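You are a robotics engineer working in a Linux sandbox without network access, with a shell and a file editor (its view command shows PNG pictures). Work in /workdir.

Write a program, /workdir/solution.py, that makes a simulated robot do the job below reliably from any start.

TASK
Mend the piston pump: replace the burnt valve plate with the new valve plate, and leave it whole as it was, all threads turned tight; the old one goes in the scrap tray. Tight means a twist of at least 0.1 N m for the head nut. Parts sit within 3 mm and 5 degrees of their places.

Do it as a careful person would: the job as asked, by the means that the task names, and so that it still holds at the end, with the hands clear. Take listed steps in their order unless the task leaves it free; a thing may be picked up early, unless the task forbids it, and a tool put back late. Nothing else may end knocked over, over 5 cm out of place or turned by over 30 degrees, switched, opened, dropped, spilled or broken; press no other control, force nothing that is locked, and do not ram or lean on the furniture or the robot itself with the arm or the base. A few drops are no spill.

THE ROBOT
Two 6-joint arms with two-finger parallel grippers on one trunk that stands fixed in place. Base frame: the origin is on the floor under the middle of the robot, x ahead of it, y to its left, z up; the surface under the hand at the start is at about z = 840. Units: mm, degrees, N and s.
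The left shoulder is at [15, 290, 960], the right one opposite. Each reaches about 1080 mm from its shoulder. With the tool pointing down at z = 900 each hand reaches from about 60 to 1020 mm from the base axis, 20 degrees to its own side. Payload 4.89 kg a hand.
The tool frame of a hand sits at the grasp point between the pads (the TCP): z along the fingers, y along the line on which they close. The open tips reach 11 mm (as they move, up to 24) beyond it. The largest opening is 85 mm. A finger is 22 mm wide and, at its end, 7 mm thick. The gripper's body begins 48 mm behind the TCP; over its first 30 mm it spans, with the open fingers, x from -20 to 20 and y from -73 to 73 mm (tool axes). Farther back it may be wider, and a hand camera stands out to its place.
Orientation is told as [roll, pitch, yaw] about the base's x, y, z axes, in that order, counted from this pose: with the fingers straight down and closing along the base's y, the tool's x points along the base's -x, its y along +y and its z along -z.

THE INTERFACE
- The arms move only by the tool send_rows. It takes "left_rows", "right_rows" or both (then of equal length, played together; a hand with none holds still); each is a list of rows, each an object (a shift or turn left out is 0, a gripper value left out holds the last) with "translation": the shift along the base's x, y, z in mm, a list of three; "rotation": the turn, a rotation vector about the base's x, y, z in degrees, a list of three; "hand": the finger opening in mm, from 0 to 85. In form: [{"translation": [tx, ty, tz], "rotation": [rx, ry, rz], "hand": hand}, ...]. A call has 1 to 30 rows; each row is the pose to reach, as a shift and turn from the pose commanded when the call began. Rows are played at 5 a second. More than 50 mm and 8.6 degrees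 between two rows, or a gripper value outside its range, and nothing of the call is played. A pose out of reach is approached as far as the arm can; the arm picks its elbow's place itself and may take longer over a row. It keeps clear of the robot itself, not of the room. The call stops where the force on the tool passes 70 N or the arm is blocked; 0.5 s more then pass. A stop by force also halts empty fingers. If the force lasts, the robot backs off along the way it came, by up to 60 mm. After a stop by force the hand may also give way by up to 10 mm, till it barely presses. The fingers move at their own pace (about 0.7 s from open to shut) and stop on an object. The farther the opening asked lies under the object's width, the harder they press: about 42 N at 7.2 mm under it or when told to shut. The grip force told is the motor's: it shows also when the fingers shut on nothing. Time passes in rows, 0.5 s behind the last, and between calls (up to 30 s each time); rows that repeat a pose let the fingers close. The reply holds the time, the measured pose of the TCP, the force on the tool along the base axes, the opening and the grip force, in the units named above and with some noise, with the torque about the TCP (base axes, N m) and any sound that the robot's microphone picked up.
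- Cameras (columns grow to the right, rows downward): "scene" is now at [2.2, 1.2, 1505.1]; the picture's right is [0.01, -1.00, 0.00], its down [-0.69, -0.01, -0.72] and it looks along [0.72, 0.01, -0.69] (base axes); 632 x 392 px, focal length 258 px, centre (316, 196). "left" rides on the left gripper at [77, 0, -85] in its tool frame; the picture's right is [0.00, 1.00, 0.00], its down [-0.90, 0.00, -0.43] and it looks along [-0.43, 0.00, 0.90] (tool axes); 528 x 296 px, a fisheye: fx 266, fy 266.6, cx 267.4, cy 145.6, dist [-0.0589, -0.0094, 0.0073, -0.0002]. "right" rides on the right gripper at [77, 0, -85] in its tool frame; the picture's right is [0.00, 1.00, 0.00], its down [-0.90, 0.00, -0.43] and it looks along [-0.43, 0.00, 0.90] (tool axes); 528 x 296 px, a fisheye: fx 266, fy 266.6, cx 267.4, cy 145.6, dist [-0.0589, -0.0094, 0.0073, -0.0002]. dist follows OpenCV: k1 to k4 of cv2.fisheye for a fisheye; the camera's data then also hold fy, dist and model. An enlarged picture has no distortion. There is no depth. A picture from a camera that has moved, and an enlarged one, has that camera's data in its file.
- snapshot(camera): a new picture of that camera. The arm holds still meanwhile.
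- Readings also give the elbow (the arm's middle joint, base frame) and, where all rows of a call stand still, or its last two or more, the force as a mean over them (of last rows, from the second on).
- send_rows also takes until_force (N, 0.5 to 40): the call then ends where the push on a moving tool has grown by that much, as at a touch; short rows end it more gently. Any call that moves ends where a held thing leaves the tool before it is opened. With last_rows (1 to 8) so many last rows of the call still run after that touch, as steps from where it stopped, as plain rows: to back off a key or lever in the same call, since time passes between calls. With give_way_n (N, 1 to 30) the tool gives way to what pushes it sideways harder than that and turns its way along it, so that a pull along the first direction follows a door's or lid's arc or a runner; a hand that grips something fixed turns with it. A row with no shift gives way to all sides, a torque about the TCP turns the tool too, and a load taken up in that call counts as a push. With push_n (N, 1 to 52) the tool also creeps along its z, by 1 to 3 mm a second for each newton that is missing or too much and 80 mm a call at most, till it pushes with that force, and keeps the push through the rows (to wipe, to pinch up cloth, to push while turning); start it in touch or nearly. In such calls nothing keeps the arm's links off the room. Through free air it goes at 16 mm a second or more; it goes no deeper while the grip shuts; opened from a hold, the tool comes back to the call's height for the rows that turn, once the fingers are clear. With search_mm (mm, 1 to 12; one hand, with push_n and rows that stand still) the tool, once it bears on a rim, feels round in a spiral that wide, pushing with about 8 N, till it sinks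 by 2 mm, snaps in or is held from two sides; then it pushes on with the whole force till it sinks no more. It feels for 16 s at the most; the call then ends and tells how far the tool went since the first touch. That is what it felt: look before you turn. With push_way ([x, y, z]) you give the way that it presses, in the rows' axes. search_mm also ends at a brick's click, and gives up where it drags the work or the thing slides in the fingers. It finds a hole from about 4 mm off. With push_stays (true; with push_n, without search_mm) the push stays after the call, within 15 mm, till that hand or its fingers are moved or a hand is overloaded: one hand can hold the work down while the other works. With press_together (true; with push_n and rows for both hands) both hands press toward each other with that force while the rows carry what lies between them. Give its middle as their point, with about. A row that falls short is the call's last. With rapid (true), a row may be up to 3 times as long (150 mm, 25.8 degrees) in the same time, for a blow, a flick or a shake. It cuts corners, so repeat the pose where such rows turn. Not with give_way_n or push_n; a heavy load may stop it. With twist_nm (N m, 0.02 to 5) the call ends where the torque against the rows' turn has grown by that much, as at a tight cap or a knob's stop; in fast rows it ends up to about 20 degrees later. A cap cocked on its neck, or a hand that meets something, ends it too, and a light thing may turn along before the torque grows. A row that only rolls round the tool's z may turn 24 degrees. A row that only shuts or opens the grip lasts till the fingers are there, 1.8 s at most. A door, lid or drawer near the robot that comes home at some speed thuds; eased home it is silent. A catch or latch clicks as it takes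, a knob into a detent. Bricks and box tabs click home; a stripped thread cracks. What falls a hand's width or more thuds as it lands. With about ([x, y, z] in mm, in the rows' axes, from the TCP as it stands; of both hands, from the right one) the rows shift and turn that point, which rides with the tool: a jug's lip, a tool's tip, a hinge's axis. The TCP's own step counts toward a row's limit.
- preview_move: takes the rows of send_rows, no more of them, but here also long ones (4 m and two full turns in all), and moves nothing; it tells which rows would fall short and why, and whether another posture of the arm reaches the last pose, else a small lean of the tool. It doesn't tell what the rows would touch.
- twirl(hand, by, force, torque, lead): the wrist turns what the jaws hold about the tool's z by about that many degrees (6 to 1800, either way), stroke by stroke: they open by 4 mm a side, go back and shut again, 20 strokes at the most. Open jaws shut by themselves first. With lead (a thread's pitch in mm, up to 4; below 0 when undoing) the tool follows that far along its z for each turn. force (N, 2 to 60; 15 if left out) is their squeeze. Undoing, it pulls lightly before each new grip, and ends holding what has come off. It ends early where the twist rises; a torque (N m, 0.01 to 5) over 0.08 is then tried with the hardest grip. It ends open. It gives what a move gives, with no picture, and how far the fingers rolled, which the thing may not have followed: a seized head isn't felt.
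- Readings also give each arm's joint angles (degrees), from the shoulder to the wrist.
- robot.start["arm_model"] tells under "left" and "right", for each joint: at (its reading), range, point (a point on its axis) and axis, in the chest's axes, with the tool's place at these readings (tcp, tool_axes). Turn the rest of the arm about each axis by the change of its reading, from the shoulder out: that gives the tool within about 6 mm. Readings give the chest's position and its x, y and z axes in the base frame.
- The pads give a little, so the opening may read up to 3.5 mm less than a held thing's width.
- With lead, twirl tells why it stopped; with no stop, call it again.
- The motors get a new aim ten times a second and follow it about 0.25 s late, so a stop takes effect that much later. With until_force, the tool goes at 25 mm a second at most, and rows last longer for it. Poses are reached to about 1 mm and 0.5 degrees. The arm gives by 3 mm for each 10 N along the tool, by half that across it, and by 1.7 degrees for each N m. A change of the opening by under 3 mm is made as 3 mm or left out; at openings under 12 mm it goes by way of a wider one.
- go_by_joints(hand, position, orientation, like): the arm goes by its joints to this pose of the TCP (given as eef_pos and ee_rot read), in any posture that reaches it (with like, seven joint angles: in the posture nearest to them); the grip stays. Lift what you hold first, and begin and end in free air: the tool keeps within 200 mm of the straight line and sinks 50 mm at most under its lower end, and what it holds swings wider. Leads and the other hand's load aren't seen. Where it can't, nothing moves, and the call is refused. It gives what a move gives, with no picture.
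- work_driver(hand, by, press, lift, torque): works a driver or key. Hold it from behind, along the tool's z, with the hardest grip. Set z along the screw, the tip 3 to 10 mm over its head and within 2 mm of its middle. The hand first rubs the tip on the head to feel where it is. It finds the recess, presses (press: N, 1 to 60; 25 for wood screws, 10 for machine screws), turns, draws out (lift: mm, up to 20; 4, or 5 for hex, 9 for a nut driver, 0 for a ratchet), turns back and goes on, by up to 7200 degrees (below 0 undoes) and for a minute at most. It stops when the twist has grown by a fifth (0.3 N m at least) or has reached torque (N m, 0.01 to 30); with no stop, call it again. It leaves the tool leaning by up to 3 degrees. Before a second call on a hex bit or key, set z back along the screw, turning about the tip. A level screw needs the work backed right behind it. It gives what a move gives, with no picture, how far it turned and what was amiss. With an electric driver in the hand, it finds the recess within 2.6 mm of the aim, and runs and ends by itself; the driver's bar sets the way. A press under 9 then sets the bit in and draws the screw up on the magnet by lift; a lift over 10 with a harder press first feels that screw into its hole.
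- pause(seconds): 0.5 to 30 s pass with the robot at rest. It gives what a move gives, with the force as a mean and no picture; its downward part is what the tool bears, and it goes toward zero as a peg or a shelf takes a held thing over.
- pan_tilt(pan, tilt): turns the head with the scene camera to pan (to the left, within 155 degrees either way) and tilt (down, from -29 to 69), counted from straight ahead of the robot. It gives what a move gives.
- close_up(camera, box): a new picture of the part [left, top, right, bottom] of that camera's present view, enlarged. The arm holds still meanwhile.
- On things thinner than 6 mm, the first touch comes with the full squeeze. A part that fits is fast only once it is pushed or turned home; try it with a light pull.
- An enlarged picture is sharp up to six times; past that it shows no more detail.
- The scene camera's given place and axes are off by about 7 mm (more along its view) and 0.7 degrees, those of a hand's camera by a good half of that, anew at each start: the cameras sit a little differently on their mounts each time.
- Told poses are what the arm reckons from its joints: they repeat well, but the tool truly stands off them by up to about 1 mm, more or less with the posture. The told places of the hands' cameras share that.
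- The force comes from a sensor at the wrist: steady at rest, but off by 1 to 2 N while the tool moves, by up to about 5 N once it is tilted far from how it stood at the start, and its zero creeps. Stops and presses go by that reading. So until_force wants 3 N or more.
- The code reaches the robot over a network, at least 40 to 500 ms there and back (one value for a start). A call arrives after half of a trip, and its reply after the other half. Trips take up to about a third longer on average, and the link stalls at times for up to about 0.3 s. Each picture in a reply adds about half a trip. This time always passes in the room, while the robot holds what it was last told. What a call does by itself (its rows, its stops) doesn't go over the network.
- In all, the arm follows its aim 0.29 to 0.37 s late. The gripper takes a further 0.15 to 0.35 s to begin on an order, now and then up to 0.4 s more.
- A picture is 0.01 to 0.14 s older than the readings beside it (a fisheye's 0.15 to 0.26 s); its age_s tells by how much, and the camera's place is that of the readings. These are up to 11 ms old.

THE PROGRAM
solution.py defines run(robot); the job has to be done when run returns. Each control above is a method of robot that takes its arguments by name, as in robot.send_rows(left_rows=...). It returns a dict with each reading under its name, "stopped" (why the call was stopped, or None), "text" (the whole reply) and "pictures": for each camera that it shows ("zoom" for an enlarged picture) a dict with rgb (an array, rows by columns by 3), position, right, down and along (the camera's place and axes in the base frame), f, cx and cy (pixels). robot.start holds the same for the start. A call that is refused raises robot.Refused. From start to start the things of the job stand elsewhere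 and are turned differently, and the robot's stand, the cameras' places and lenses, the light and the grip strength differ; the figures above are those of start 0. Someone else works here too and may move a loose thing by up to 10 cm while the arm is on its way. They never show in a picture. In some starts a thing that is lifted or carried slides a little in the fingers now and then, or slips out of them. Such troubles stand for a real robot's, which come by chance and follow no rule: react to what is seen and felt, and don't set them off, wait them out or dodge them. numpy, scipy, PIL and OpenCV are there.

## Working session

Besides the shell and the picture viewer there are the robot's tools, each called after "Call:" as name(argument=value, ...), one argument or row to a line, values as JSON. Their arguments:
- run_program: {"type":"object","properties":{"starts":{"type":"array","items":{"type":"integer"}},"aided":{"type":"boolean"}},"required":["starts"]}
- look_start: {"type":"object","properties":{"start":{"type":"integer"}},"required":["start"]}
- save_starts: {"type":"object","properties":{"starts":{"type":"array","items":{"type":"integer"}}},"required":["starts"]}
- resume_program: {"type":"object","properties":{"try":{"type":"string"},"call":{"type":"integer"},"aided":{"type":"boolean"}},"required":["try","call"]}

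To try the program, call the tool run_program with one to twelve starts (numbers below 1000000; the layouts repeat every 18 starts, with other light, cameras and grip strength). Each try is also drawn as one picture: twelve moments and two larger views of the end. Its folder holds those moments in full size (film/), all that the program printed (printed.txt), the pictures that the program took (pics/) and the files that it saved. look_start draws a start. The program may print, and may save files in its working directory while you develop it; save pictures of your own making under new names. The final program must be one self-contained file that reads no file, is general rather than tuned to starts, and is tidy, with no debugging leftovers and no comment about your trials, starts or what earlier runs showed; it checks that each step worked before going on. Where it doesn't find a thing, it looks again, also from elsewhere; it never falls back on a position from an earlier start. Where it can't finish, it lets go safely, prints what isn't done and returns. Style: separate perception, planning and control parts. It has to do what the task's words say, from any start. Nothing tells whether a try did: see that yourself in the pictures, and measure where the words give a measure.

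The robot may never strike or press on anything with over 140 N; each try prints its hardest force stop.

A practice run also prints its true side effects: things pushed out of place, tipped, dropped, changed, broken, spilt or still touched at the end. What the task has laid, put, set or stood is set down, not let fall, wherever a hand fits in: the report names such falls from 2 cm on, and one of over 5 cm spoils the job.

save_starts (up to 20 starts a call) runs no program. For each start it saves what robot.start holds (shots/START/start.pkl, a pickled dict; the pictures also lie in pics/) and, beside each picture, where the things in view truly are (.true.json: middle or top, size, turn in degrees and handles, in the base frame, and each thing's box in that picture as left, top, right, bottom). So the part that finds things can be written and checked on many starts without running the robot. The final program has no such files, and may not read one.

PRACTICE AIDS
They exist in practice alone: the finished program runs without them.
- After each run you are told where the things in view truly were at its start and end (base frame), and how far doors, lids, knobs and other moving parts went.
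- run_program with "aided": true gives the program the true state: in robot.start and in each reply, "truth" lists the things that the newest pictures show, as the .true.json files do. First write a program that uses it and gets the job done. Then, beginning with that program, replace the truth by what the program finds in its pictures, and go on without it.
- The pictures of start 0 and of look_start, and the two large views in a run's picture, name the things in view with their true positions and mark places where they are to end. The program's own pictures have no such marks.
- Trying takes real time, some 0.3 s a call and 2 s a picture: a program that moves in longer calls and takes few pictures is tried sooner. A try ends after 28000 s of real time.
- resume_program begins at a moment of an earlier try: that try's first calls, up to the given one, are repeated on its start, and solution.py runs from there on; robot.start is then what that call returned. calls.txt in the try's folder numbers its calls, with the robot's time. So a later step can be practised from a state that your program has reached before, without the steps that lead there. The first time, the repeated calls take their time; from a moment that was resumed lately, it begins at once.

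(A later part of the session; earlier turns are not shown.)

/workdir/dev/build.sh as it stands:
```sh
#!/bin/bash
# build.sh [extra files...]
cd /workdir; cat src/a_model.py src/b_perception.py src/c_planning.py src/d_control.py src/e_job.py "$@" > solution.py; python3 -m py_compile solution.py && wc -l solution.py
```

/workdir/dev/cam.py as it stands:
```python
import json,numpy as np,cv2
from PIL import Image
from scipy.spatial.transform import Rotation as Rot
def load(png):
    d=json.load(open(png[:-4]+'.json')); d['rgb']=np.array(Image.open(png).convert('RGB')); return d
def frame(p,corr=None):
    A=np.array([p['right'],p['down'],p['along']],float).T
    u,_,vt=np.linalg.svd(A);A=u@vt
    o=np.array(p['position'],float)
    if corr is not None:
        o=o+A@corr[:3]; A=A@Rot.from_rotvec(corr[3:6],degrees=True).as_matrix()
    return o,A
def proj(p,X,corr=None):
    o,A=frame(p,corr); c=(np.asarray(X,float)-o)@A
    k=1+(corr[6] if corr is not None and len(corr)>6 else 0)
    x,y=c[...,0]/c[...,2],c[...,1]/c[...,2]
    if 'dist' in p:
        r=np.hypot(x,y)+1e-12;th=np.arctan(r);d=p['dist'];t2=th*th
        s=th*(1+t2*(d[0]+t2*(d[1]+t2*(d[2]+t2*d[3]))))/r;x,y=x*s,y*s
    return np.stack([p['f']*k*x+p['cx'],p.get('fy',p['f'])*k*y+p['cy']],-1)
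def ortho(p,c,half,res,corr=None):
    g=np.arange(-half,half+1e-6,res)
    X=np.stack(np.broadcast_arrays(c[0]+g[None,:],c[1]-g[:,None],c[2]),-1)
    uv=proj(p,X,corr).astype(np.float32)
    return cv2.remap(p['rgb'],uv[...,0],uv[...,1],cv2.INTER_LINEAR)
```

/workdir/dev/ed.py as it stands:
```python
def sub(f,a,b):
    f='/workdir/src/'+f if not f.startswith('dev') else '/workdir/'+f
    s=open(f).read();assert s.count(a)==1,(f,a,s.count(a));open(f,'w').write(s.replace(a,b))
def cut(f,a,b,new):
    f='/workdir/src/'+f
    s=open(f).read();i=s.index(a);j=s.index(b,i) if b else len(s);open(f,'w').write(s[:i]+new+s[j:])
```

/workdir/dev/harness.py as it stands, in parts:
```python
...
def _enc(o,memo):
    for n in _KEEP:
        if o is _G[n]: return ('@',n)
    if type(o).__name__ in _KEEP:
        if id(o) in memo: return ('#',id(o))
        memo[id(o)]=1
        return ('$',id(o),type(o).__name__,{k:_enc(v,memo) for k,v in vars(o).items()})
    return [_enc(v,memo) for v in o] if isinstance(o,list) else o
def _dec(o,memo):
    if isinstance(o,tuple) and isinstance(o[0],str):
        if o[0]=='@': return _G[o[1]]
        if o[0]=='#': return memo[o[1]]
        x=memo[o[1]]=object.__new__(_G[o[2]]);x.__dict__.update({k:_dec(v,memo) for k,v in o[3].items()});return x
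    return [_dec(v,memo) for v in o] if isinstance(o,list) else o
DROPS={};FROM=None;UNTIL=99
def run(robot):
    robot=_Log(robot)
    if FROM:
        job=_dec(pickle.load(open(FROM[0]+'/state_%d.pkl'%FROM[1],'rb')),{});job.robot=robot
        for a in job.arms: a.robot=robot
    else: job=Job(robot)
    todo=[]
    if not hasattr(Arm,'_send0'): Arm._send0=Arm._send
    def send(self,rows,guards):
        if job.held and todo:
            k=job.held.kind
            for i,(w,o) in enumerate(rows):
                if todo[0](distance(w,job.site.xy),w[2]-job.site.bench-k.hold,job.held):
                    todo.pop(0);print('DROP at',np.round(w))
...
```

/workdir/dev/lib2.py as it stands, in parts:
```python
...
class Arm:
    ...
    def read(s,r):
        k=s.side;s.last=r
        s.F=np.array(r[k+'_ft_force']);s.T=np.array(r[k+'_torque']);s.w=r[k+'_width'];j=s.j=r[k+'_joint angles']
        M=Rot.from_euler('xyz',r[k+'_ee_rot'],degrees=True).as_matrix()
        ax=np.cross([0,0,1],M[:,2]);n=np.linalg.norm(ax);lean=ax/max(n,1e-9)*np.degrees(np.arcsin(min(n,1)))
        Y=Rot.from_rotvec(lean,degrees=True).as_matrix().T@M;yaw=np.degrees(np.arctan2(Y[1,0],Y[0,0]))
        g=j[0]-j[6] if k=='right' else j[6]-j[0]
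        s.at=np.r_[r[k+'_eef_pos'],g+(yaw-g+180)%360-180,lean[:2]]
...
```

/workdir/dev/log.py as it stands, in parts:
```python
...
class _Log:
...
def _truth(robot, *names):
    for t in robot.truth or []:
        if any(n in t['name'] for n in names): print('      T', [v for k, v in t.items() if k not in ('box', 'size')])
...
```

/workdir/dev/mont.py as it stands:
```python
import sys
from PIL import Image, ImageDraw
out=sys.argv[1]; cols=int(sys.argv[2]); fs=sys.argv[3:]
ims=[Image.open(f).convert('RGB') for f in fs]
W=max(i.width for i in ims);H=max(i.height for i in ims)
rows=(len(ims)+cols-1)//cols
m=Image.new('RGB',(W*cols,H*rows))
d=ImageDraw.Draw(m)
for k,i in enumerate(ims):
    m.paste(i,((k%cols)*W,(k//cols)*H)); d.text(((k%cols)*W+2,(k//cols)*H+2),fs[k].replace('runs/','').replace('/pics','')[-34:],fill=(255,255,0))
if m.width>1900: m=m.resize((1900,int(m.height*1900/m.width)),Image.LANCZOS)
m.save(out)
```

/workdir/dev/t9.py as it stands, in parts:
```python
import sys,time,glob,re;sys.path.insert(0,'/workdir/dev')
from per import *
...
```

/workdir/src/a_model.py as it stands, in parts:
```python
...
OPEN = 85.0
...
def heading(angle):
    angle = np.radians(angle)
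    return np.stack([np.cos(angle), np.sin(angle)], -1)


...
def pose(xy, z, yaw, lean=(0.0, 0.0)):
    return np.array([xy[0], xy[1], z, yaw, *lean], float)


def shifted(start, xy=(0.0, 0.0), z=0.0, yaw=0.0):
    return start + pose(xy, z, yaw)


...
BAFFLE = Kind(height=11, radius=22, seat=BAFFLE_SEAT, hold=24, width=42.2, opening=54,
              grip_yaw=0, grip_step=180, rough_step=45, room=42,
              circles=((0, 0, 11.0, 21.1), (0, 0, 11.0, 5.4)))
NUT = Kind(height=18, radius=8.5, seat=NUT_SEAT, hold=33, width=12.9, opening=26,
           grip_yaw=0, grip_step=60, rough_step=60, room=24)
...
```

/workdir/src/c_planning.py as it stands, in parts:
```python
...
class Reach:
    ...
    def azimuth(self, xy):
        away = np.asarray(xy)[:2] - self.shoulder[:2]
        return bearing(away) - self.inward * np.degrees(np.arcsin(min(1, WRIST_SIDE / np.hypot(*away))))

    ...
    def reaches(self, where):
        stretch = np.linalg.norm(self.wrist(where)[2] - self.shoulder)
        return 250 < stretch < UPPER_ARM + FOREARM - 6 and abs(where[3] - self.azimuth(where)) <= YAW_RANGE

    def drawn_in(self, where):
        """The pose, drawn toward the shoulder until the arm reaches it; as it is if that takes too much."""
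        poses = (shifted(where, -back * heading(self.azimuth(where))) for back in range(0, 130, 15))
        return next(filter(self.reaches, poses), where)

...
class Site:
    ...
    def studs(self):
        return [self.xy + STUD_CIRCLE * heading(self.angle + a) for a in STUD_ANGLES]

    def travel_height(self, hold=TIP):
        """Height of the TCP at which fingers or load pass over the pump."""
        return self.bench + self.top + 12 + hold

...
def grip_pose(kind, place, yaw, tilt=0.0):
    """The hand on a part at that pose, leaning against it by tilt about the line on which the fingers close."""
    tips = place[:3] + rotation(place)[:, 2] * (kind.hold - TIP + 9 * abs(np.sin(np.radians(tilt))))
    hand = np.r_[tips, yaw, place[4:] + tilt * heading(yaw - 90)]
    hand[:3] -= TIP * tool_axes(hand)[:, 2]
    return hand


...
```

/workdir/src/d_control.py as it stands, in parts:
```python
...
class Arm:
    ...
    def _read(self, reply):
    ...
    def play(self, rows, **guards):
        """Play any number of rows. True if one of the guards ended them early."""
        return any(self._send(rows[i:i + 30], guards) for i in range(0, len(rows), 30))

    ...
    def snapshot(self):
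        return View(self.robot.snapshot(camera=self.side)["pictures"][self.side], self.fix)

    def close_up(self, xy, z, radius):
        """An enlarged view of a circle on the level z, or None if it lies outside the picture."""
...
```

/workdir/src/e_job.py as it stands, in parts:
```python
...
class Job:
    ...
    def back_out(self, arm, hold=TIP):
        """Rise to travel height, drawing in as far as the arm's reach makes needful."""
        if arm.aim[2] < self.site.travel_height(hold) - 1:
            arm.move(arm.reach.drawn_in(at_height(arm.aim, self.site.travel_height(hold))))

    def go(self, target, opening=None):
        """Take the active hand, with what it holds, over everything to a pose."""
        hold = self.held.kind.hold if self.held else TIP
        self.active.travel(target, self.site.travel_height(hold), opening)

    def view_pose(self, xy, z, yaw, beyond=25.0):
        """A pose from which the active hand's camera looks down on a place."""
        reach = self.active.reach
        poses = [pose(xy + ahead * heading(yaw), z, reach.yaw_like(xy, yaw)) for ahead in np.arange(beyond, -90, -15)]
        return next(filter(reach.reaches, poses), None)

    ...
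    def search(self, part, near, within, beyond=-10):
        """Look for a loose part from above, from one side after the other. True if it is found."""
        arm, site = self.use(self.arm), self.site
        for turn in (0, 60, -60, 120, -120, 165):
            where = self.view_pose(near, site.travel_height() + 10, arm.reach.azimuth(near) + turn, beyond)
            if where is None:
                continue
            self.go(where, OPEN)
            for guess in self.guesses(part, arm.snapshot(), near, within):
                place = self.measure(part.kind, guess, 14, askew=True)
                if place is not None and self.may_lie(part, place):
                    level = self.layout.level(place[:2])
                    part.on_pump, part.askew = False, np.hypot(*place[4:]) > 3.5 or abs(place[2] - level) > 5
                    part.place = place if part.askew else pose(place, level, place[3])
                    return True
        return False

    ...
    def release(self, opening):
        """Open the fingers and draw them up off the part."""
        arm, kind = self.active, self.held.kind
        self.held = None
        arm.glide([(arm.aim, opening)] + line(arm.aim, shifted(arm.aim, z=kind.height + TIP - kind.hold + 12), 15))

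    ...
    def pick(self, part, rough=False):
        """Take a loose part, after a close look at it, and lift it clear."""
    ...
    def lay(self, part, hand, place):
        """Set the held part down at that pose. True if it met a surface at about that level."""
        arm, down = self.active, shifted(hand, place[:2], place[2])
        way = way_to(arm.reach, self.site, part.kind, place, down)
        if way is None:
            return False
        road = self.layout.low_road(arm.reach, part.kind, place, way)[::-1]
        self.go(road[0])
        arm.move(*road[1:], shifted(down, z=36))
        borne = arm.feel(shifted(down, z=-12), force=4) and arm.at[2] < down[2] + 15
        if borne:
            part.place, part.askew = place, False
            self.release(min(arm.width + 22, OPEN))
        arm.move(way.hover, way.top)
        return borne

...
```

```bash
cd /workdir && sed -n '/^281 /,/^296 /p' runs/030_start21/printed.txt | cut -c1-150; sed -n '/^133 /,/^160 /p' runs/030_start23/printed.txt | grep -v measure_disc | cut -c1-140
```

```text
281 932.0 r move<travel<go 30 [617.1, -231.6, 1075.7] [0.1, -0.2, 84.2] F [0.4, 0.9, 0.6] Tz -0.01 w 0.0 34 stopped in row 17 (right hand): the held t
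Looking for the head nut: stopped in row 17 (right hand): the held thing left the tool; the commanded pose is now the measured one.
282 933.1 r move<back_out<find_again 1 [617.0, -231.5, 1085.9] [0.1, -0.1, 84.2] F [0.5, 1.0, 0.9] Tz -0.01 w 0.0 34   real 1101
283 936.0 r move<travel<go 7 [607.1, -232.4, 1095.8] [0.1, -0.2, 5.5] F [0.4, 0.9, 1.0] Tz 0.0 w 85.1 0   real 1103
284 snapshot snapshot<search<find_again {'camera': 'right'} real 1104
    find_nuts [[617.1, -231.6], 839.0, 300] -> [[613.53, -232.42], [699.64, -284.62], [650.18, -58.72], [766.89, -129.62], [747.54, -408.01], [820.93,
285 close_up close_up<measure<search {'camera': 'right', 'box': [226, 51, 306, 131]} real 1104
    find_nuts [[613.53, -232.42], 839.0, 14] -> [[614.37, -231.64]] 0.0s
    measure_nut [[614.37, -231.64], 839.0] -> [615.15, -231.51, 839.0, 10.47, 0.0, 0.0] 0.1s
286 938.9 r move<travel<go 6 [615.0, -232.0, 1076.3] [-0.1, -0.1, -49.4] F [0.7, 1.2, 1.5] Tz 0.0 w 85.1 0   real 1106
287 940.6 r move<pick<take 4 [615.0, -231.7, 940.6] [0.0, -0.2, -49.4] F [0.6, 0.8, 1.7] Tz 0.01 w 85.1 0   real 1107
288 close_up close_up<measure<pick {'camera': 'right', 'box': [225, 90, 309, 174]} real 1108
    find_nuts [[615.15, -231.51], 839.0, 14] -> [[616.61, -231.05]] 0.0s
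    measure_nut [[616.61, -231.05], 839.0] -> [616.86, -231.38, 839.0, 10.83, 0.0, 0.0] 0.0s
289 944.7 r feel<reach_down<pick 14 [617.5, -231.2, 872.1] [-0.1, -0.1, -49.4] F [0.6, 0.9, 1.6] Tz 0.01 w 26.3 0   real 1110
290 946.5 r fingers<clasp<pick 1 [617.5, -231.2, 872.1] [-0.1, -0.1, -49.4] F [0.5, 0.8, 1.6] Tz 0.01 w 12.9 42   real 1112
291 948.0 r move<lift<pick 3 [616.6, -231.2, 896.7] [-0.1, -0.1, -49.4] F [0.4, 0.7, 0.9] Tz -0.02 w 12.9 42   real 1114
292 951.1 r move<lift<pick 11 [628.1, -215.7, 1076.0] [0.2, 0.2, -48.9] F [0.7, 1.1, 0.7] Tz -0.02 w 12.9 42   real 1117
293 955.6 r move<travel<go 18 [696.8, -133.1, 1061.0] [0.0, 0.1, 163.0] F [0.6, 0.7, 1.4] Tz 0.0 w 12.9 42   real 1123
294 958.2 r feel<start_thread<screw_on 9 [696.5, -133.4, 1045.7] [0.0, 0.1, 163.0] F [1.0, 0.8, 1.6] Tz -0.01 w 12.9 42 TOUCH  real 1127
295 962.1 r start_thread<screw_on<carry 15 [696.7, -133.5, 1044.4] [-0.1, 0.1, -136.8] F [0.8, 0.6, -6.0] Tz 0.02 w 12.9 42   real 1132
296 963.2 r start_thread<screw_on<carry 1 [696.6, -133.5, 1044.4] [-0.1, 0.1, -136.8] F [-0.1, 0.4, -0.1] Tz -0.01 w 12.9 42   real 1133
133 516.0 l move<lift<pick 8 [870.2, -40.0, 1078.1] [0.2, -32.6, -82.3] F [-0.4, -2.7, -0.4] Tz -0.03 w 0.0 24 stopped in row 8 (left hand):
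Looking for the new valve plate: stopped in row 8 (left hand): the held thing left the tool; the commanded pose is now the measured one.
134 516.9 l move<back_out<find_again 1 [856.8, -34.3, 1099.2] [0.1, -32.6, -82.3] F [-0.7, -3.7, 0.1] Tz 0.01 w 0.0 24   real 626
135 522.2 l move<travel<rest 22 [359.9, 479.4, 1289.8] [-0.3, 0.2, 37.3] F [0.6, 0.3, 0.4] Tz 0.01 w 0.0 25   real 630
136 527.1 r move<travel<go 21 [788.5, -63.6, 1108.9] [-0.3, 0.1, 16.8] F [0.2, -0.2, 0.4] Tz -0.01 w 85.2 0   real 634
137 snapshot snapshot<search<find_again {'camera': 'right'} real 635
138 close_up close_up<measure<search {'camera': 'right', 'box': [202, 90, 308, 196]} real 637
    measure_fallen [[872.2, -57.5, 841.5, 0.0, 0.0, 0.0], 14] -> [873.15, -57.09, 840.51, 158.17, -0.15, 0.95] 0.6s
139 532.4 r move<travel<go 11 [854.7, -59.3, 1078.4] [-0.1, 9.9, 158.3] F [0.1, -0.6, 1.5] Tz -0.02 w 85.2 0   real 641
140 533.9 r move<pick<carry 4 [869.2, -55.6, 943.9] [-0.1, 10.1, 158.2] F [0.3, -0.6, 1.1] Tz 0.01 w 85.2 0   real 644
141 close_up close_up<measure<pick {'camera': 'right', 'box': [164, 42, 368, 246]} real 645
142 537.8 r feel<reach_down<pick 15 [872.7, -54.9, 875.8] [-0.2, 10.2, 158.2] F [0.5, -0.3, 1.1] Tz -0.02 w 50.0 0   real 648
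143 539.4 r fingers<clasp<pick 1 [872.7, -55.0, 875.6] [-0.1, 10.2, 158.2] F [-0.3, -0.4, 1.9] Tz -0.01 w 16.8 30   real 650
144 540.7 r move<lift<pick 3 [872.7, -55.3, 899.9] [-0.1, 10.1, 158.2] F [0.1, -0.2, -2.2] Tz 0.0 w 16.8 30   real 651
145 543.0 r move<lift<pick 8 [855.9, -58.7, 1062.3] [-0.2, 10.2, 158.2] F [0.3, -0.4, 0.8] Tz -0.02 w 0.0 17 stopped in row 8 (right hand): 
Looking for the new valve plate: stopped in row 8 (right hand): the held thing left the tool; the commanded pose is now the measured one.
146 544.0 r move<back_out<find_again 1 [841.5, -62.7, 1099.4] [-0.2, 10.2, 158.2] F [0.4, -0.5, 0.7] Tz 0.0 w 0.0 17   real 655
147 548.3 r move<travel<go 18 [803.0, -73.4, 1109.2] [0.1, -0.1, 15.7] F [0.3, -0.4, 0.9] Tz 0.0 w 85.2 0   real 658
148 snapshot snapshot<search<find_again {'camera': 'right'} real 659
149 close_up close_up<measure<search {'camera': 'right', 'box': [210, 75, 319, 184]} real 661
    measure_fallen [[863.9, -59.7, 841.5, 0.0, 0.0, 0.0], 14] -> [864.79, -58.02, 841.16, 158.13, -0.16, 0.94] 0.6s
150 555.6 r move<travel<rest 21 [360.0, -479.2, 1289.9] [0.3, -0.2, -37.1] F [-0.1, -0.2, 0.5] Tz -0.02 w 85.2 0   real 667
151 561.7 l move<travel<go 27 [861.9, -46.1, 1077.9] [-0.1, -32.2, -81.9] F [-0.2, -2.7, 0.7] Tz -0.04 w 84.8 0   real 671
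152 563.3 l move<pick<carry 4 [863.5, -44.6, 942.7] [0.0, -32.4, -81.9] F [-0.6, -3.0, 0.8] Tz 0.01 w 84.8 0   real 672
153 close_up close_up<measure<pick {'camera': 'left', 'box': [142, 0, 380, 238]} real 673
154 567.2 l feel<reach_down<pick 15 [865.8, -41.7, 875.6] [0.0, -32.3, -81.9] F [-1.0, -3.5, 0.4] Tz 0.03 w 50.0 0   real 676
155 568.7 l fingers<clasp<pick 1 [865.7, -41.6, 875.5] [0.0, -32.4, -81.9] F [-1.4, -2.6, 0.6] Tz -0.06 w 16.8 30   real 677
156 570.0 l move<lift<pick 3 [865.7, -42.4, 900.5] [0.0, -32.2, -81.9] F [-0.5, -3.1, -3.2] Tz -0.04 w 16.8 30   real 679
157 572.4 l move<lift<pick 8 [863.2, -44.8, 1077.0] [-0.1, -32.7, -81.8] F [-0.2, -3.1, -2.2] Tz -0.05 w 16.8 30   real 682
158 575.2 l move<travel<go 10 [541.8, -276.8, 1077.8] [0.0, -32.8, -81.8] F [-0.1, -2.9, -3.0] Tz -0.05 w 16.8 30   real 685
159 578.0 l move<lay<park 10 [528.1, -291.8, 909.7] [0.0, -32.6, -81.8] F [-0.4, -3.3, -2.2] Tz 0.01 w 16.8 30   real 688
160 580.5 l feel<lay<park 10 [528.5, -291.8, 873.6] [0.1, -32.7, -81.8] F [-0.3, -3.2, -1.3] Tz -0.02 w 16.8 30 TOUCH  real 691
```

```bash
cd /workdir && grep -E "^==|scrap tray'|find_tray" runs/030_start23/printed.txt | uniq | cut -c1-120 | head -24; for r in 030_start21 030_start23 030_start24 030_start28 029_start4 029_start13; do echo $r; grep -E "T \['valve plate" runs/$r/printed.txt | cut -c1-70| uniq | head -4; done
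```

```text
== find the pump
    find_tray [[725.26, -107.11], 350] -> [[546.26, -31.11], 90.0, False] 0.0s
== find the new valve plate
== set up the second arm
      T ['scrap tray', [542.0, -25.0, 856.0], 180.0, 0, [842.0, 870.0]]
== find room for the parts
== take off the head nut
      T ['scrap tray', [542.0, -25.0, 856.0], 180.0, 0, [842.0, 870.0]]
== take off the head nut
      T ['scrap tray', [542.0, -25.0, 856.0], 180.0, 0, [842.0, 870.0]]
== take off the head nut
      T ['scrap tray', [542.0, -25.0, 856.0], 180.0, 0, [842.0, 870.0]]
== take off the head nut
      T ['scrap tray', [542.0, -25.0, 856.0], 180.0, 0, [842.0, 870.0]]
== take off the head
== take off the oil baffle
      T ['scrap tray', [541.0, -20.0, 856.0], -179.0, 0, [842.0, 870.0]]
== find the scrap tray
    find_tray [[545.97, -23.87], 130] -> [[541.97, -20.37], 90.0, True] 0.0s
== scrap the burnt valve plate
      T ['scrap tray', [541.0, -20.0, 856.0], -179.0, 0, [842.0, 870.0]]
== fetch the new valve plate
      T ['scrap tray', [541.0, -20.0, 856.0], -179.0, 0, [842.0, 870.0]]
== fit the new valve plate
030_start21
      T ['valve plate', [941.0, -49.0, 857.0], 92.0, 0, [842.0, 873.0]
      T ['valve plate', [615.0, -295.0, 855.0], 92.0, 0, [840.0, 871.0
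      T ['valve plate', [726.0, -100.0, 983.0], 180.0, 0, [968.0, 999.
030_start23
      T ['valve plate', [903.0, -63.0, 857.0], -22.0, 0, [842.0, 873.0
      T ['valve plate', [530.0, -308.0, 855.0], -22.0, 0, [840.0, 871.
      T ['valve plate', [726.0, -100.0, 983.0], 180.0, 0, [968.0, 999.
      T ['valve plate', [725.0, -100.0, 983.0], 180.0, 0, [968.0, 999.
030_start24
      T ['valve plate', [911.0, -34.0, 857.0], -131.0, 0, [842.0, 873.
      T ['valve plate', [500.0, -300.0, 855.0], -131.0, 0, [840.0, 871
      T ['valve plate', [725.0, -100.0, 983.0], 180.0, 0, [968.0, 999.
030_start28
      T ['valve plate', [885.0, 11.0, 857.0], -58.0, 0, [842.0, 873.0]
029_start4
      T ['valve plate', [908.0, -38.0, 857.0], 76.0, 0, [842.0, 873.0]
      T ['valve plate', [585.0, -294.0, 855.0], 76.0, 0, [840.0, 871.0
      T ['valve plate', [725.0, -100.0, 983.0], -180.0, 0, [968.0, 999
      T ['valve plate', [725.0, -100.0, 983.0], 180.0, 0, [968.0, 999.
029_start13
      T ['valve plate', [989.0, 527.0, 857.0], -106.0, 0, [842.0, 873.
      T ['valve plate', [796.0, -35.0, 855.0], -106.0, 0, [840.0, 871.
      T ['valve plate', [796.0, 230.0, 983.0], -135.0, 0, [968.0, 999.
```

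```bash
cd /workdir && sed -n '/== take off the head$/,/== find the scrap/p' runs/030_start23/printed.txt | cut -c1-150 | grep -v "head nut"
```

```text
== take off the head
97 419.1 r move<travel<go 17 [724.9, -99.3, 1067.4] [0.1, 0.3, 89.6] F [-0.3, -0.4, 0.5] Tz -0.02 w 42.4 0   real 522
98 421.4 r feel<reach_down<lift_off 8 [724.9, -99.6, 1032.3] [0.0, 0.2, 89.6] F [0.2, -0.6, 1.0] Tz 0.0 w 42.4 0   real 524
99 423.6 r fingers<clasp<lift_off 1 [724.9, -99.7, 1032.4] [0.0, 0.1, 89.6] F [0.3, -1.6, 0.9] Tz -0.03 w 26.0 30   real 530
100 426.4 r feel<lift_off<take 10 [725.5, -99.9, 1078.8] [0.0, 0.2, 89.6] F [0.0, -0.3, -5.4] Tz -0.02 w 26.0 30   real 534
101 432.2 r move<travel<go 16 [562.5, -304.0, 1104.5] [0.0, 0.3, 15.4] F [0.1, -0.2, -5.4] Tz -0.03 w 26.0 30   real 543
102 435.8 r move<lay<park 14 [450.3, -444.9, 936.7] [-0.1, -0.1, 15.1] F [0.0, -0.3, -4.6] Tz -0.02 w 26.0 30   real 547
103 438.4 r feel<lay<park 10 [450.4, -445.3, 900.4] [0.0, -0.1, 15.1] F [0.0, -0.2, -4.6] Tz 0.0 w 26.0 30 TOUCH  real 550
104 440.3 r release<lay<park 4 [449.7, -445.1, 932.0] [-0.1, -0.1, 15.1] F [0.2, -0.3, 0.0] Tz -0.02 w 48.8 0   real 551
105 442.4 r move<lay<park 7 [449.9, -444.7, 1104.8] [-0.1, -0.2, 15.1] F [0.2, -0.4, 0.4] Tz -0.02 w 48.8 0   real 553
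      T ['valve plate', [903.0, -63.0, 857.0], -22.0, 0, [842.0, 873.0]]
      T ['pad head', [450.0, -445.0, 868.0], 105.0, 0, [840.0, 896.0]]
      T ['burnt valve plate', [725.0, -100.0, 983.0], 180.0, 0, [968.0, 999.0]]
== take off the oil baffle
106 446.2 r move<travel<go 15 [724.8, -99.3, 1067.8] [0.0, 0.3, -0.3] F [-0.1, 0.1, 0.3] Tz -0.02 w 54.8 0   real 555
107 449.5 r feel<reach_down<lift_off 13 [725.0, -100.0, 1010.6] [0.1, 0.2, -0.3] F [0.1, -0.1, 0.5] Tz 0.01 w 54.8 0   real 558
108 451.5 r fingers<clasp<lift_off 1 [725.0, -100.0, 1010.7] [0.1, 0.2, -0.3] F [0.0, -0.2, 0.5] Tz 0.01 w 42.0 30   real 561
109 453.6 r feel<lift_off<take 7 [725.1, -99.9, 1041.5] [0.1, 0.2, -0.3] F [0.1, -0.3, -0.2] Tz -0.03 w 42.0 29   real 564
110 456.5 r move<travel<go 10 [585.1, -140.3, 1067.1] [0.1, 0.1, 15.2] F [0.5, 0.1, 0.4] Tz 0.0 w 42.0 29   real 567
111 458.6 r move<lay<park 7 [585.2, -140.1, 901.8] [0.1, 0.1, 15.2] F [0.2, -0.6, 0.6] Tz 0.01 w 42.0 29   real 570
112 461.2 r feel<lay<park 10 [585.1, -140.2, 865.7] [0.1, 0.1, 15.2] F [-0.3, 0.1, 1.5] Tz 0.01 w 42.0 30 TOUCH  real 574
113 463.1 r release<lay<park 3 [585.1, -140.1, 889.4] [0.1, 0.1, 15.2] F [-0.1, -0.3, 0.3] Tz -0.02 w 64.0 0   real 576
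114 465.5 r move<lay<park 8 [584.8, -140.2, 1067.8] [0.1, -0.1, 15.2] F [0.1, -0.4, 0.1] Tz -0.02 w 64.0 0   real 577
      T ['valve plate', [903.0, -63.0, 857.0], -22.0, 0, [842.0, 873.0]]
      T ['pad head', [450.0, -445.0, 868.0], 105.0, 0, [840.0, 896.0]]
      T ['burnt valve plate', [725.0, -100.0, 983.0], 180.0, 0, [968.0, 999.0]]
      T ['scrap tray', [541.0, -20.0, 856.0], -179.0, 0, [842.0, 870.0]]
== find the scrap tray
```

```bash
cd /workdir && ls runs/02[5-7]*/state* ; grep -H "^==" runs/02[5-7]_start3/printed.txt | cut -c1-100; head -3 runs/027_start3/calls.txt | cut -c1-200; wc -l runs/02[5-7]_start3/calls.txt
```

```text
runs/025_start3/state_2.pkl
runs/026_start3/state_2.pkl
runs/026_start3/state_4.pkl
runs/027_start3/state_4.pkl
runs/027_start3/state_8.pkl
runs/027_start3/state_9.pkl
runs/025_start3/printed.txt:== 0 find the pump after call 0
runs/025_start3/printed.txt:== 1 find the new valve plate after call 21
runs/025_start3/printed.txt:== 2 lay ready the new valve plate after call 24
runs/026_start3/printed.txt:== 0 find the pump after call 0
runs/026_start3/printed.txt:== 1 find the new valve plate after call 21
runs/026_start3/printed.txt:== 2 lay ready the new valve plate after call 24
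runs/026_start3/printed.txt:== 3 find room for the parts after call 54
runs/026_start3/printed.txt:== 4 take off the head nut after call 54
runs/027_start3/printed.txt:== 0 find the pump after call 0
runs/027_start3/printed.txt:== 1 find the new valve plate after call 21
runs/027_start3/printed.txt:== 2 set up the second arm after call 24
runs/027_start3/printed.txt:== 3 find room for the parts after call 27
runs/027_start3/printed.txt:== 4 take off the head nut after call 27
runs/027_start3/printed.txt:== 5 take off the head nut after call 59
runs/027_start3/printed.txt:== 6 take off the head nut after call 76
runs/027_start3/printed.txt:== 7 take off the head nut after call 93
runs/027_start3/printed.txt:== 8 take off the head after call 110
runs/027_start3/printed.txt:== 9 take off the oil baffle after call 128
1 3.1 s send_rows
2 5.5 s send_rows
3 5.8 s snapshot
  44 runs/025_start3/calls.txt
 102 runs/026_start3/calls.txt
 146 runs/027_start3/calls.txt
 292 total
```

```bash
cd /workdir && python3 - <<'E'
import sys; sys.path.insert(0,'/workdir/dev')
from ed import *
sub('c_planning.py','''    def drawn_in(self, where):''','''    def drawn_in(self, where, most=120):''')
sub('c_planning.py','for back in range(0, 130, 15))','for back in range(0, most + 1, 15))')
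sub('e_job.py','''            where = self.view_pose(near, site.travel_height() + 10, arm.reach.azimuth(near) + turn, beyond)
            if where is None:
                continue
            self.go(where, OPEN)
            for guess''','''            yaw = arm.reach.azimuth(near) + turn
            where = arm.reach.drawn_in(pose(near + beyond * heading(yaw), site.travel_height() + 10, yaw), 300)
            if not arm.reach.reaches(where):
                continue
            self.go(where, OPEN)
            for guess''')
sub('a_model.py','rough_step=45, room=42','rough_step=45, room=50')
sub('e_job.py','self.release(min(arm.width + 22, OPEN))','self.release(min(arm.width + (22 if self.tilt else 14), OPEN))')
E
cat > dev/exp1.py <<'E'
def run(robot):
    robot=_Log(robot)
    job=_dec(pickle.load(open('/workdir/runs/027_start3/state_8.pkl','rb')),{});job.robot=robot
    for a in job.arms: a.robot=robot
    arm=job.arm;site=job.site
    for nut,(xy,h,v) in zip(job.nuts,EXP(job)):
        job.pick(nut)
        w=pose(xy,site.bench+h+NUT.hold,arm.reach.azimuth(xy))
        if v is None:
            job.go(w); arm.play([(w,None),(w,38),(w,None)])
        else:
            v=np.array(v,float)
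            job.go(shifted(w,-4*v))
            arm.play([(shifted(w,k*v),38 if k==0 else None) for k in range(-3,4)])
        job.held=None
        job.go(job.view_pose(site.xy,site.travel_height()+20,arm.reach.azimuth(site.xy),10),OPEN)
        arm.snapshot();print('EXP',xy,h,v);_truth(robot,'nut')
E
cat > dev/cfg.py <<'E'
def EXP(job):
    s=job.site.studs()
    return [(s[0],180,None),(s[1],190,None),(s[2],204,None),(s[3]+[1.5,1],204,None)]
E
dev/build.sh dev/log.py dev/harness.py dev/exp1.py dev/cfg.py
```

```text
1554 solution.py
```

Call:
resume_program(
  try="027_start3",
  call=110,
  aided=true,
)

```text
start 3: the program ran to its end; ended at 600 s after 44 calls; force stops 0; side effects: none; picture: runs/031_start3/film.png
truly, at the start (base frame, mm): valve plate middle [941.0, -49.0, 857.0], turned 92.0 degrees; pad head middle [725.0, -100.0, 1000.0], turned 180.0 degrees; head nut middle [697.0, -134.0, 1015.0], turned 180.0 degrees; head nut middle [753.0, -134.0, 1015.0], turned 180.0 degrees; head nut middle [759.0, -72.0, 1015.0], turned 180.0 degrees; head nut middle [691.0, -72.0, 1015.0], turned 180.0 degrees; burnt valve plate middle [725.0, -100.0, 983.0], turned 180.0 degrees; scrap top [542.0, -25.0, 846.0], turned 180.0 degrees; vice jaw middle [260.0, -90.0, 910.0], slid to 0.0 (shut 0.0, open 80.0); scrap tray middle [542.0, -25.0, 856.0], turned 180.0 degrees; vice screw bar middle [185.0, -90.0, 886.0], turned to 0.0 degrees (shut 0.0, open 200.0)
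truly, at the end (base frame, mm): valve plate middle [941.0, -49.0, 857.0], turned 92.0 degrees; pad head middle [725.0, -100.0, 1000.0], turned -180.0 degrees; head nut middle [697.0, -134.0, 1022.0], turned -107.0 degrees; head nut middle [753.0, -134.0, 1022.0], turned -105.0 degrees; head nut middle [759.0, -72.0, 1022.0], turned 16.0 degrees; head nut middle [691.0, -72.0, 1022.0], turned -44.0 degrees; burnt valve plate middle [725.0, -100.0, 983.0], turned -180.0 degrees; scrap top [542.0, -25.0, 846.0], turned 180.0 degrees; piston pump leaflet middle [824.0, -325.0, 947.0], turned -173.0 degrees; scrap tray middle [542.0, -25.0, 856.0], turned 180.0 degrees
truly, parts that move: vice jaw slides from 0 (shut) to 80 (open) mm: 0 at the start, 0 to 0 on the way, 0 at the end; vice screw bar turns from 0 (shut) to 200 (open) degrees: 0 at the start, 0 to 0 on the way, 0 at the end; left carton flap turns from 0 (shut) to 190 (open) degrees: 100 at the start, 100 to 100 on the way, 100 at the end
627.4, -223.0, 1077.9] [0.0, 0.1, -44.6] F [-0.2, 0.6, -0.7] Tz -0.02 w 12.8 26   real 89
30 569.0 r move<travel<go 15 [691.5, -71.6, 1077.6] [0.0, -0.1, 18.2] F [-0.6, 0.1, 0.0] Tz -0.01 w 12.8 25   real 97
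31 571.8 r  3 [691.6, -70.7, 1077.7] [0.0, -0.1, 18.2] F [-0.4, 0.0, 0.1] Tz -0.01 w 38.3 0   real 100
32 574.6 r move<travel<go 5 [733.9, -96.6, 1089.3] [0.0, 0.0, 15.3] F [-0.1, -0.2, 0.1] Tz -0.01 w 85.1 0   real 102
33 snapshot snapshot {'camera': 'right'} real 103
EXP [691.08611794 -70.94741687] 204 None
      T ['head nut', [697.0, -134.0, 1022.0], -107.0, 0, [1013.0, 1031.0]]
      T ['head nut', [425.0, -250.0, 849.0], -105.0, 0, [840.0, 858.0]]
      T ['head nut', [759.0, -72.0, 1022.0], 16.0, 0, [1013.0, 1031.0]]
      T ['head nut', [691.0, -72.0, 1022.0], -44.0, 0, [1013.0, 1031.0]]
34 578.6 r move<travel<go 12 [424.3, -249.1, 1077.2] [0.1, -0.2, 15.3] F [0.1, 0.4, 0.3] Tz -0.02 w 85.1 0   real 105
35 580.5 r move<pick 4 [424.7, -248.7, 941.8] [0.0, 0.0, 15.3] F [0.2, -0.5, 0.0] Tz 0.0 w 85.1 0   real 107
36 close_up close_up<measure<pick {'camera': 'right', 'box': [219, 90, 301, 172]} real 108
    find_nuts [[424.84, -249.17], 840.6, 14] -> [[423.92, -248.94]] 0.0s
    measure_nut [[423.92, -248.94], 840.6] -> [424.35, -248.67, 840.6, 15.82, 0.0, 0.0] 0.0s
37 584.9 r feel<reach_down<pick 14 [424.3, -248.6, 873.8] [0.0, 0.2, 15.8] F [0.2, 0.8, 0.3] Tz 0.0 w 25.6 0   real 111
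38 586.7 r fingers<clasp<pick 1 [424.4, -248.6, 874.0] [0.0, 0.2, 15.8] F [-0.1, 0.4, 0.1] Tz -0.01 w 12.8 26   real 113
39 588.3 r move<lift<pick 3 [424.8, -248.6, 898.8] [0.0, 0.2, 15.8] F [0.4, 0.0, 0.0] Tz -0.02 w 12.8 26   real 115
40 592.5 r move<lift<pick 16 [603.5, -159.6, 1077.4] [0.0, 0.2, 15.8] F [-0.5, 0.2, -0.3] Tz -0.01 w 12.8 26   real 122
41 594.8 r move<travel<go 7 [754.6, -131.9, 1077.8] [0.0, 0.2, 12.1] F [0.2, 0.2, -0.2] Tz -0.02 w 12.8 26   real 125
42 596.8 r  3 [754.6, -131.9, 1077.3] [-0.1, -0.3, 12.0] F [0.5, -0.1, -0.2] Tz -0.01 w 38.3 0   real 128
43 599.3 r move<travel<go 5 [735.1, -96.9, 1089.3] [0.1, 0.1, 15.2] F [0.2, -0.5, 0.0] Tz -0.01 w 85.1 0   real 130
44 snapshot snapshot {'camera': 'right'} real 131
EXP [ 754.67970499 -131.83087239] 204 None
      T ['head nut', [697.0, -134.0, 1022.0], -107.0, 0, [1013.0, 1031.0]]
      T ['head nut', [753.0, -134.0, 1022.0], -105.0, 0, [1013.0, 1031.0]]
      T ['head nut', [759.0, -72.0, 1022.0], 16.0, 0, [1013.0, 1031.0]]
      T ['head nut', [691.0, -72.0, 1022.0], -44.0, 0, [1013.0, 1031.0]]
```

```bash
cd /workdir && cat > dev/cfg.py <<'E'
def EXP(job):
    s=job.site.studs();c=job.site.xy
    return [(s[0]+[4,-3],204,None),(s[1]+[-20,-8],204,(-28,-25)),(c+[-20,20],204,(-30,-20)),(c+[-70,-40],204,(-30,-25))]
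E
dev/build.sh dev/log.py dev/harness.py dev/exp1.py dev/cfg.py
```

```text
1554 solution.py
```

Call:
resume_program(
  try="027_start3",
  call=110,
  aided=true,
)

```text
start 3: the program crashed; ended at 571 s after 30 calls; force stops 0; side effects: ve nut is still touched; picture: runs/032_start3/film.png
truly, at the start (base frame, mm): valve plate middle [941.0, -49.0, 857.0], turned 92.0 degrees; pad head middle [725.0, -100.0, 1000.0], turned 180.0 degrees; head nut middle [697.0, -134.0, 1015.0], turned 180.0 degrees; head nut middle [753.0, -134.0, 1015.0], turned 180.0 degrees; head nut middle [759.0, -72.0, 1015.0], turned 180.0 degrees; head nut middle [691.0, -72.0, 1015.0], turned 180.0 degrees; burnt valve plate middle [725.0, -100.0, 983.0], turned 180.0 degrees; scrap top [542.0, -25.0, 846.0], turned 180.0 degrees; vice jaw middle [260.0, -90.0, 910.0], slid to 0.0 (shut 0.0, open 80.0); scrap tray middle [542.0, -25.0, 856.0], turned 180.0 degrees; vice screw bar middle [185.0, -90.0, 886.0], turned to 0.0 degrees (shut 0.0, open 200.0)
truly, at the end (base frame, mm): valve plate middle [941.0, -49.0, 857.0], turned 92.0 degrees; pad head middle [725.0, -100.0, 1000.0], turned -180.0 degrees; head nut middle [625.0, -229.0, 847.0], turned 110.0 degrees; head nut middle [425.0, -250.0, 849.0], turned -105.0 degrees; head nut middle [847.0, -47.0, 849.0], turned 151.0 degrees; head nut middle [806.0, -21.0, 1052.0], turned -43.0 degrees; burnt valve plate middle [725.0, -100.0, 983.0], turned -180.0 degrees; scrap top [542.0, -25.0, 846.0], turned 180.0 degrees; piston pump leaflet middle [824.0, -325.0, 947.0], turned -173.0 degrees; scrap tray middle [542.0, -25.0, 856.0], turned 180.0 degrees
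truly, parts that move: vice jaw slides from 0 (shut) to 80 (open) mm: 0 at the start, 0 to 0 on the way, 0 at the end; vice screw bar turns from 0 (shut) to 200 (open) degrees: 0 at the start, 0 to 0 on the way, 0 at the end; spare ring pliers grip turns from 0 (shut) to 9 (open) degrees: -0 at the start, -0 to -0 on the way, -0 at the end; left carton flap turns from 0 (shut) to 190 (open) degrees: 100 at the start, 100 to 100 on the way, 100 at the end
, 0.3, 0.8] Tz 0.0 w 85.1 0   real 63
22 snapshot snapshot {'camera': 'right'} real 64
EXP [ 676.61447659 -140.92674609] 204 [-28. -25.]
      T ['head nut', [625.0, -229.0, 847.0], 110.0, 93, [836.0, 859.0]]
      T ['head nut', [425.0, -250.0, 849.0], -105.0, 0, [840.0, 858.0]]
      T ['head nut', [847.0, -47.0, 849.0], 151.0, 93, [838.0, 861.0]]
      T ['head nut', [414.0, -489.0, 849.0], -105.0, 0, [840.0, 858.0]]
23 551.8 r move<travel<go 21 [414.5, -490.0, 1077.8] [0.2, -0.2, -44.6] F [-0.1, 0.5, 0.2] Tz -0.03 w 85.1 0   real 69
24 553.7 r move<pick 4 [415.0, -489.2, 941.8] [-0.1, -0.1, -44.6] F [-0.2, 0.1, 1.1] Tz -0.02 w 85.1 0   real 70
25 close_up close_up<measure<pick {'camera': 'right', 'box': [219, 90, 301, 172]} real 71
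    find_nuts [[414.84, -489.17], 840.6, 14] -> [[414.6, -488.19]] 0.0s
    measure_nut [[414.6, -488.19], 840.6] -> [414.73, -488.43, 840.6, 75.09, 0.0, 0.0] 0.0s
26 558.2 r feel<reach_down<pick 14 [415.1, -488.6, 873.8] [-0.1, -0.2, -44.6] F [0.3, -0.1, 0.8] Tz -0.02 w 26.5 0   real 74
27 559.8 r fingers<clasp<pick 1 [415.0, -488.5, 873.6] [-0.1, -0.2, -45.1] F [-0.4, -0.3, 0.4] Tz -0.01 w 12.8 26   real 75
28 561.4 r move<lift<pick 3 [414.7, -488.4, 898.6] [-0.1, -0.2, -45.1] F [0.1, -0.1, -0.7] Tz -0.04 w 12.8 25   real 78
29 566.2 r move<lift<pick 19 [627.2, -223.2, 1077.3] [-0.1, -0.1, -44.7] F [0.3, 0.4, -0.3] Tz -0.02 w 12.8 26   real 85
30 571.2 r move<travel<go 18 [805.6, -20.6, 1077.2] [0.0, -0.3, 17.1] F [0.2, -0.2, 0.4] Tz -0.01 w 12.8 25   real 93
Traceback (most recent call last):
  File "solution.py", line 1547, in run
    job.go(shifted(w,-4*v))
    ~~~~~~^^^^^^^^^^^^^^^^^
  File "solution.py", line 904, in go
    self.active.travel(target, self.site.travel_height(hold), opening)
    ~~~~~~~~~~~~~~~~~~^^^^^^^^^^^^^^^^^^^^^^^^^^^^^^^^^^^^^^^^^^^^^^^^
  File "solution.py", line 817, in travel
    self.move(*legs, *([over] if over[2] > target[2] + 1 else []), target, opening=opening)
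    ~~~~~~~~~^^^^^^^^^^^^^^^^^^^^^^^^^^^^^^^^^^^^^^^^^^^^^^^^^^^^^^^^^^^^^^^^^^^^^^^^^^^^^^
  File "solution.py", line 807, in move
    self.glide(rows)
    ~~~~~~~~~~^^^^^^
  File "solution.py", line 792, in glide
    raise Trouble("the hand fell short of its pose")
<run_path>.Trouble: the hand fell short of its pose
```

```bash
cd /workdir && python3 - <<'E'
import sys; sys.path.insert(0,'/workdir/dev')
from ed import *
s=open('/workdir/dev/harness.py').read()
s=s.replace("DROPS={};FROM=None;UNTIL=99","""DROPS={};FROM=None;UNTIL=99
def _load(robot,path):
    job=_dec(pickle.load(open(path,'rb')),{});job.robot=robot
    for a in job.arms: a.robot=robot;a._read(robot.start);a.aim=a.at.copy()
    return job
def _save(job,name):
    r=job.robot;job.robot=None
    for a in job.arms: a.robot=None
    pickle.dump(_enc(job,{}),open(name,'wb'))
    job.robot=r
    for a in job.arms: a.robot=r""")
s=s.replace("""        job=_dec(pickle.load(open(FROM[0]+'/state_%d.pkl'%FROM[1],'rb')),{});job.robot=robot
        for a in job.arms: a.robot=robot
""","""        job=_load(robot,FROM[0]+'/state_%d.pkl'%FROM[1])
""")
open('/workdir/dev/harness.py','w').write(s)
E
cat > dev/exp2.py <<'E'
def run(robot):
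    robot=_Log(robot)
    job=_load(robot,'/workdir/runs/027_start3/state_8.pkl')
    arm=job.arm;site=job.site
    for xy,z in (((625,-229),840.6),((847,-47),842.6)):
        xy=np.array(xy,float)
        for turn in (0,70,-70):
            yaw=arm.reach.azimuth(xy)+turn
            w=arm.reach.drawn_in(pose(xy-10*heading(yaw),site.travel_height()+10,yaw),300)
            if not arm.reach.reaches(w): continue
            job.go(w,OPEN);arm.close_up(xy,z+8,30)
    xy=np.array((625.,-229))
    for yaw,tilt in ((20,0),(110,0),(-70,-40),(20,25)):
        g=grip_pose(NUT,pose(xy,834,0),yaw,tilt)
        job.go(shifted(g,z=68),OPEN);arm.close_up(xy,848,30)
    job.back_out(arm)
    _truth(robot,'nut')
E
dev/build.sh dev/log.py dev/harness.py dev/exp2.py
```

```text
1560 solution.py
```

Call:
resume_program(
  try="032_start3",
  call=132,
  aided=true,
)

```text
start 3: the program ran to its end; ended at 603 s after 21 calls; force stops 0; side effects: none; picture: runs/033_start3/film.png
truly, at the start (base frame, mm): valve plate middle [941.0, -49.0, 857.0], turned 92.0 degrees; pad head middle [725.0, -100.0, 1000.0], turned 180.0 degrees; head nut middle [697.0, -134.0, 1015.0], turned 180.0 degrees; head nut middle [753.0, -134.0, 1015.0], turned 180.0 degrees; head nut middle [759.0, -72.0, 1015.0], turned 180.0 degrees; head nut middle [691.0, -72.0, 1015.0], turned 180.0 degrees; burnt valve plate middle [725.0, -100.0, 983.0], turned 180.0 degrees; scrap top [542.0, -25.0, 846.0], turned 180.0 degrees; vice jaw middle [260.0, -90.0, 910.0], slid to 0.0 (shut 0.0, open 80.0); scrap tray middle [542.0, -25.0, 856.0], turned 180.0 degrees; vice screw bar middle [185.0, -90.0, 886.0], turned to 0.0 degrees (shut 0.0, open 200.0)
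truly, at the end (base frame, mm): valve plate middle [941.0, -49.0, 857.0], turned 92.0 degrees; pad head middle [725.0, -100.0, 1000.0], turned -180.0 degrees; head nut middle [625.0, -229.0, 847.0], turned 110.0 degrees; head nut middle [425.0, -250.0, 849.0], turned -105.0 degrees; head nut middle [414.0, -489.0, 849.0], turned -105.0 degrees; burnt valve plate middle [725.0, -100.0, 983.0], turned -180.0 degrees; scrap top [542.0, -25.0, 846.0], turned 180.0 degrees; piston pump leaflet middle [824.0, -330.0, 947.0], turned -172.0 degrees; scrap tray middle [542.0, -25.0, 856.0], turned 180.0 degrees; vice jaw middle [260.0, -90.0, 910.0], slid to 0.0 (shut 0.0, open 80.0)
truly, parts that move: vice jaw slides from 0 (shut) to 80 (open) mm: 0 at the start, 0 to 0 on the way, 0 at the end; vice screw bar turns from 0 (shut) to 200 (open) degrees: 0 at the start, 0 to 0 on the way, 0 at the end; spare ring pliers grip turns from 0 (shut) to 9 (open) degrees: -0 at the start, -0 to -0 on the way, -0 at the end
1 549.8 r move<travel<go 11 [614.9, -230.7, 1079.3] [0.1, -0.2, 5.6] F [0.2, 0.5, 0.3] Tz -0.04 w 85.1 0   real 3
2 close_up close_up {'camera': 'right', 'box': [223, 58, 303, 138]} real 4
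3 552.6 r move<travel<go 6 [622.7, -239.3, 1080.2] [-0.1, -0.1, 75.5] F [-0.2, 0.3, 0.0] Tz -0.01 w 85.1 0   real 6
4 close_up close_up {'camera': 'right', 'box': [224, 58, 304, 138]} real 7
5 558.3 r move<travel<go 21 [620.5, -220.4, 1079.9] [-0.1, -0.1, -64.2] F [0.3, -0.1, 0.0] Tz -0.02 w 85.1 0   real 11
6 close_up close_up {'camera': 'right', 'box': [224, 57, 304, 137]} real 12
7 564.0 r move<travel<go 20 [808.5, -58.0, 1080.4] [-0.2, -0.2, 16.5] F [-0.4, -0.2, -0.1] Tz -0.01 w 85.1 0   real 16
8 close_up close_up {'camera': 'right', 'box': [224, 81, 304, 161]} real 17
9 568.9 r move<travel<go 12 [817.0, -65.1, 1079.8] [0.3, -0.2, 86.4] F [0.3, 0.4, -0.4] Tz -0.02 w 85.1 0   real 21
10 close_up close_up {'camera': 'right', 'box': [199, 66, 279, 146]} real 22
11 574.7 r move<travel<go 21 [798.5, -52.7, 1079.5] [0.0, 0.0, -53.4] F [0.5, -0.4, -0.2] Tz -0.04 w 85.1 0   real 26
12 close_up close_up {'camera': 'right', 'box': [257, 70, 337, 150]} real 27
13 580.9 r move<travel<go 22 [624.7, -228.7, 935.6] [0.0, -0.1, 19.9] F [-0.3, -0.1, -0.1] Tz -0.01 w 85.1 0   real 32
14 close_up close_up {'camera': 'right', 'box': [219, 92, 302, 175]} real 32
15 585.9 r move<travel<go 16 [624.4, -228.6, 935.0] [-0.1, -0.1, 110.1] F [0.0, 0.2, 0.2] Tz -0.01 w 85.1 0   real 36
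16 close_up close_up {'camera': 'right', 'box': [219, 91, 302, 174]} real 37
17 592.9 r move<travel<go 27 [630.1, -243.6, 935.2] [0.0, 40.0, -69.8] F [-1.3, 1.7, 3.2] Tz -0.1 w 85.1 0   real 43
18 close_up close_up {'camera': 'right', 'box': [220, 157, 300, 237]} real 44
19 599.5 r move<travel<go 25 [614.8, -232.1, 937.4] [0.2, -25.1, 19.9] F [-0.5, 0.6, -0.1] Tz -0.05 w 85.1 0   real 49
20 close_up close_up {'camera': 'right', 'box': [214, 49, 303, 138]} real 50
21 602.7 r move<back_out 4 [615.8, -232.6, 1068.8] [0.2, -25.0, 19.9] F [-0.6, 1.0, -0.1] Tz -0.09 w 85.1 0   real 52
      T ['head nut', [625.0, -229.0, 847.0], 110.0, 93, [836.0, 859.0]]
      T ['head nut', [425.0, -250.0, 849.0], -105.0, 0, [840.0, 858.0]]
      T ['head nut', [847.0, -47.0, 849.0], 151.0, 93, [838.0, 861.0]]
      T ['head nut', [414.0, -489.0, 849.0], -105.0, 0, [840.0, 858.0]]
```

```bash
cd /workdir && ls runs/033_start3/pics/*.png | tr '\n' ' '; python3 dev/mont.py /tmp/m.png 5 runs/033_start3/pics/*_zoom.png && python3 -c "
from PIL import Image
i=Image.open('/tmp/m.png');i.resize((i.width*6//10,i.height*6//10)).save('/tmp/m.png')"; cat dev/t9.py | head -30
```

```text
runs/033_start3/pics/174_right.png runs/033_start3/pics/176_zoom.png runs/033_start3/pics/178_zoom.png runs/033_start3/pics/180_zoom.png runs/033_start3/pics/182_zoom.png runs/033_start3/pics/185_zoom.png runs/033_start3/pics/187_zoom.png runs/033_start3/pics/189_zoom.png runs/033_start3/pics/191_zoom.png runs/033_start3/pics/193_zoom.png runs/033_start3/pics/196_zoom.png import sys,time,glob,re;sys.path.insert(0,'/workdir/dev')
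from per import *
from cam import load
from PIL import Image
np.set_printoptions(suppress=True,precision=1,linewidth=200)
def fixof(run):
    l=[x for x in open(run+'/printed.txt') if x.startswith('    calibrate [97')][1]
    return np.array(eval(l.split('->')[1].rsplit(' ',1)[0])[0])
tiles=[]
for run,ns,z in (('023_start1',(52,56,60,64,72,80,88,152,155),841),('023_start1',(138,142),839),('021_start8',(225,270,313,352),840),('021_start2',(213,257,298,341),840),('019_start1',(216,262,306,348),839)):
    run='/workdir/runs/'+run;fix=fixof(run)
    for n in ns:
        v=View(load(run+'/pics/%03d_zoom.png'%n),fix)
        c=v.on_plane(np.array([[264.,264]]),z+9)[0]
        f=find_nuts(v,c,z,14 if n not in (52,152) else 50)
        print(run[-10:],n,f,[measure_nut(v,x,z) for x in f])
        b=blackness(Chart(v,f[0] if f else c,26,z,0.2))[1];tiles.append(cv2.resize((b*127+128).astype(np.uint8),(150,150)))
tiles+=[tiles[0]*0]*(-len(tiles)%8)
Image.fromarray(np.vstack([np.hstack(tiles[i:i+8]) for i in range(0,len(tiles),8)])).save('/workdir/pics/a.png')
run='/workdir/runs/023_start1';fix=fixof(run)
for n in (51,59,67,137,151,158,160,163,165,168,171):
    print(n,np.array(find_nuts(View(load(run+'/pics/%03d_left.png'%n),fix),(520,-100),840,280)).round().tolist())
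```

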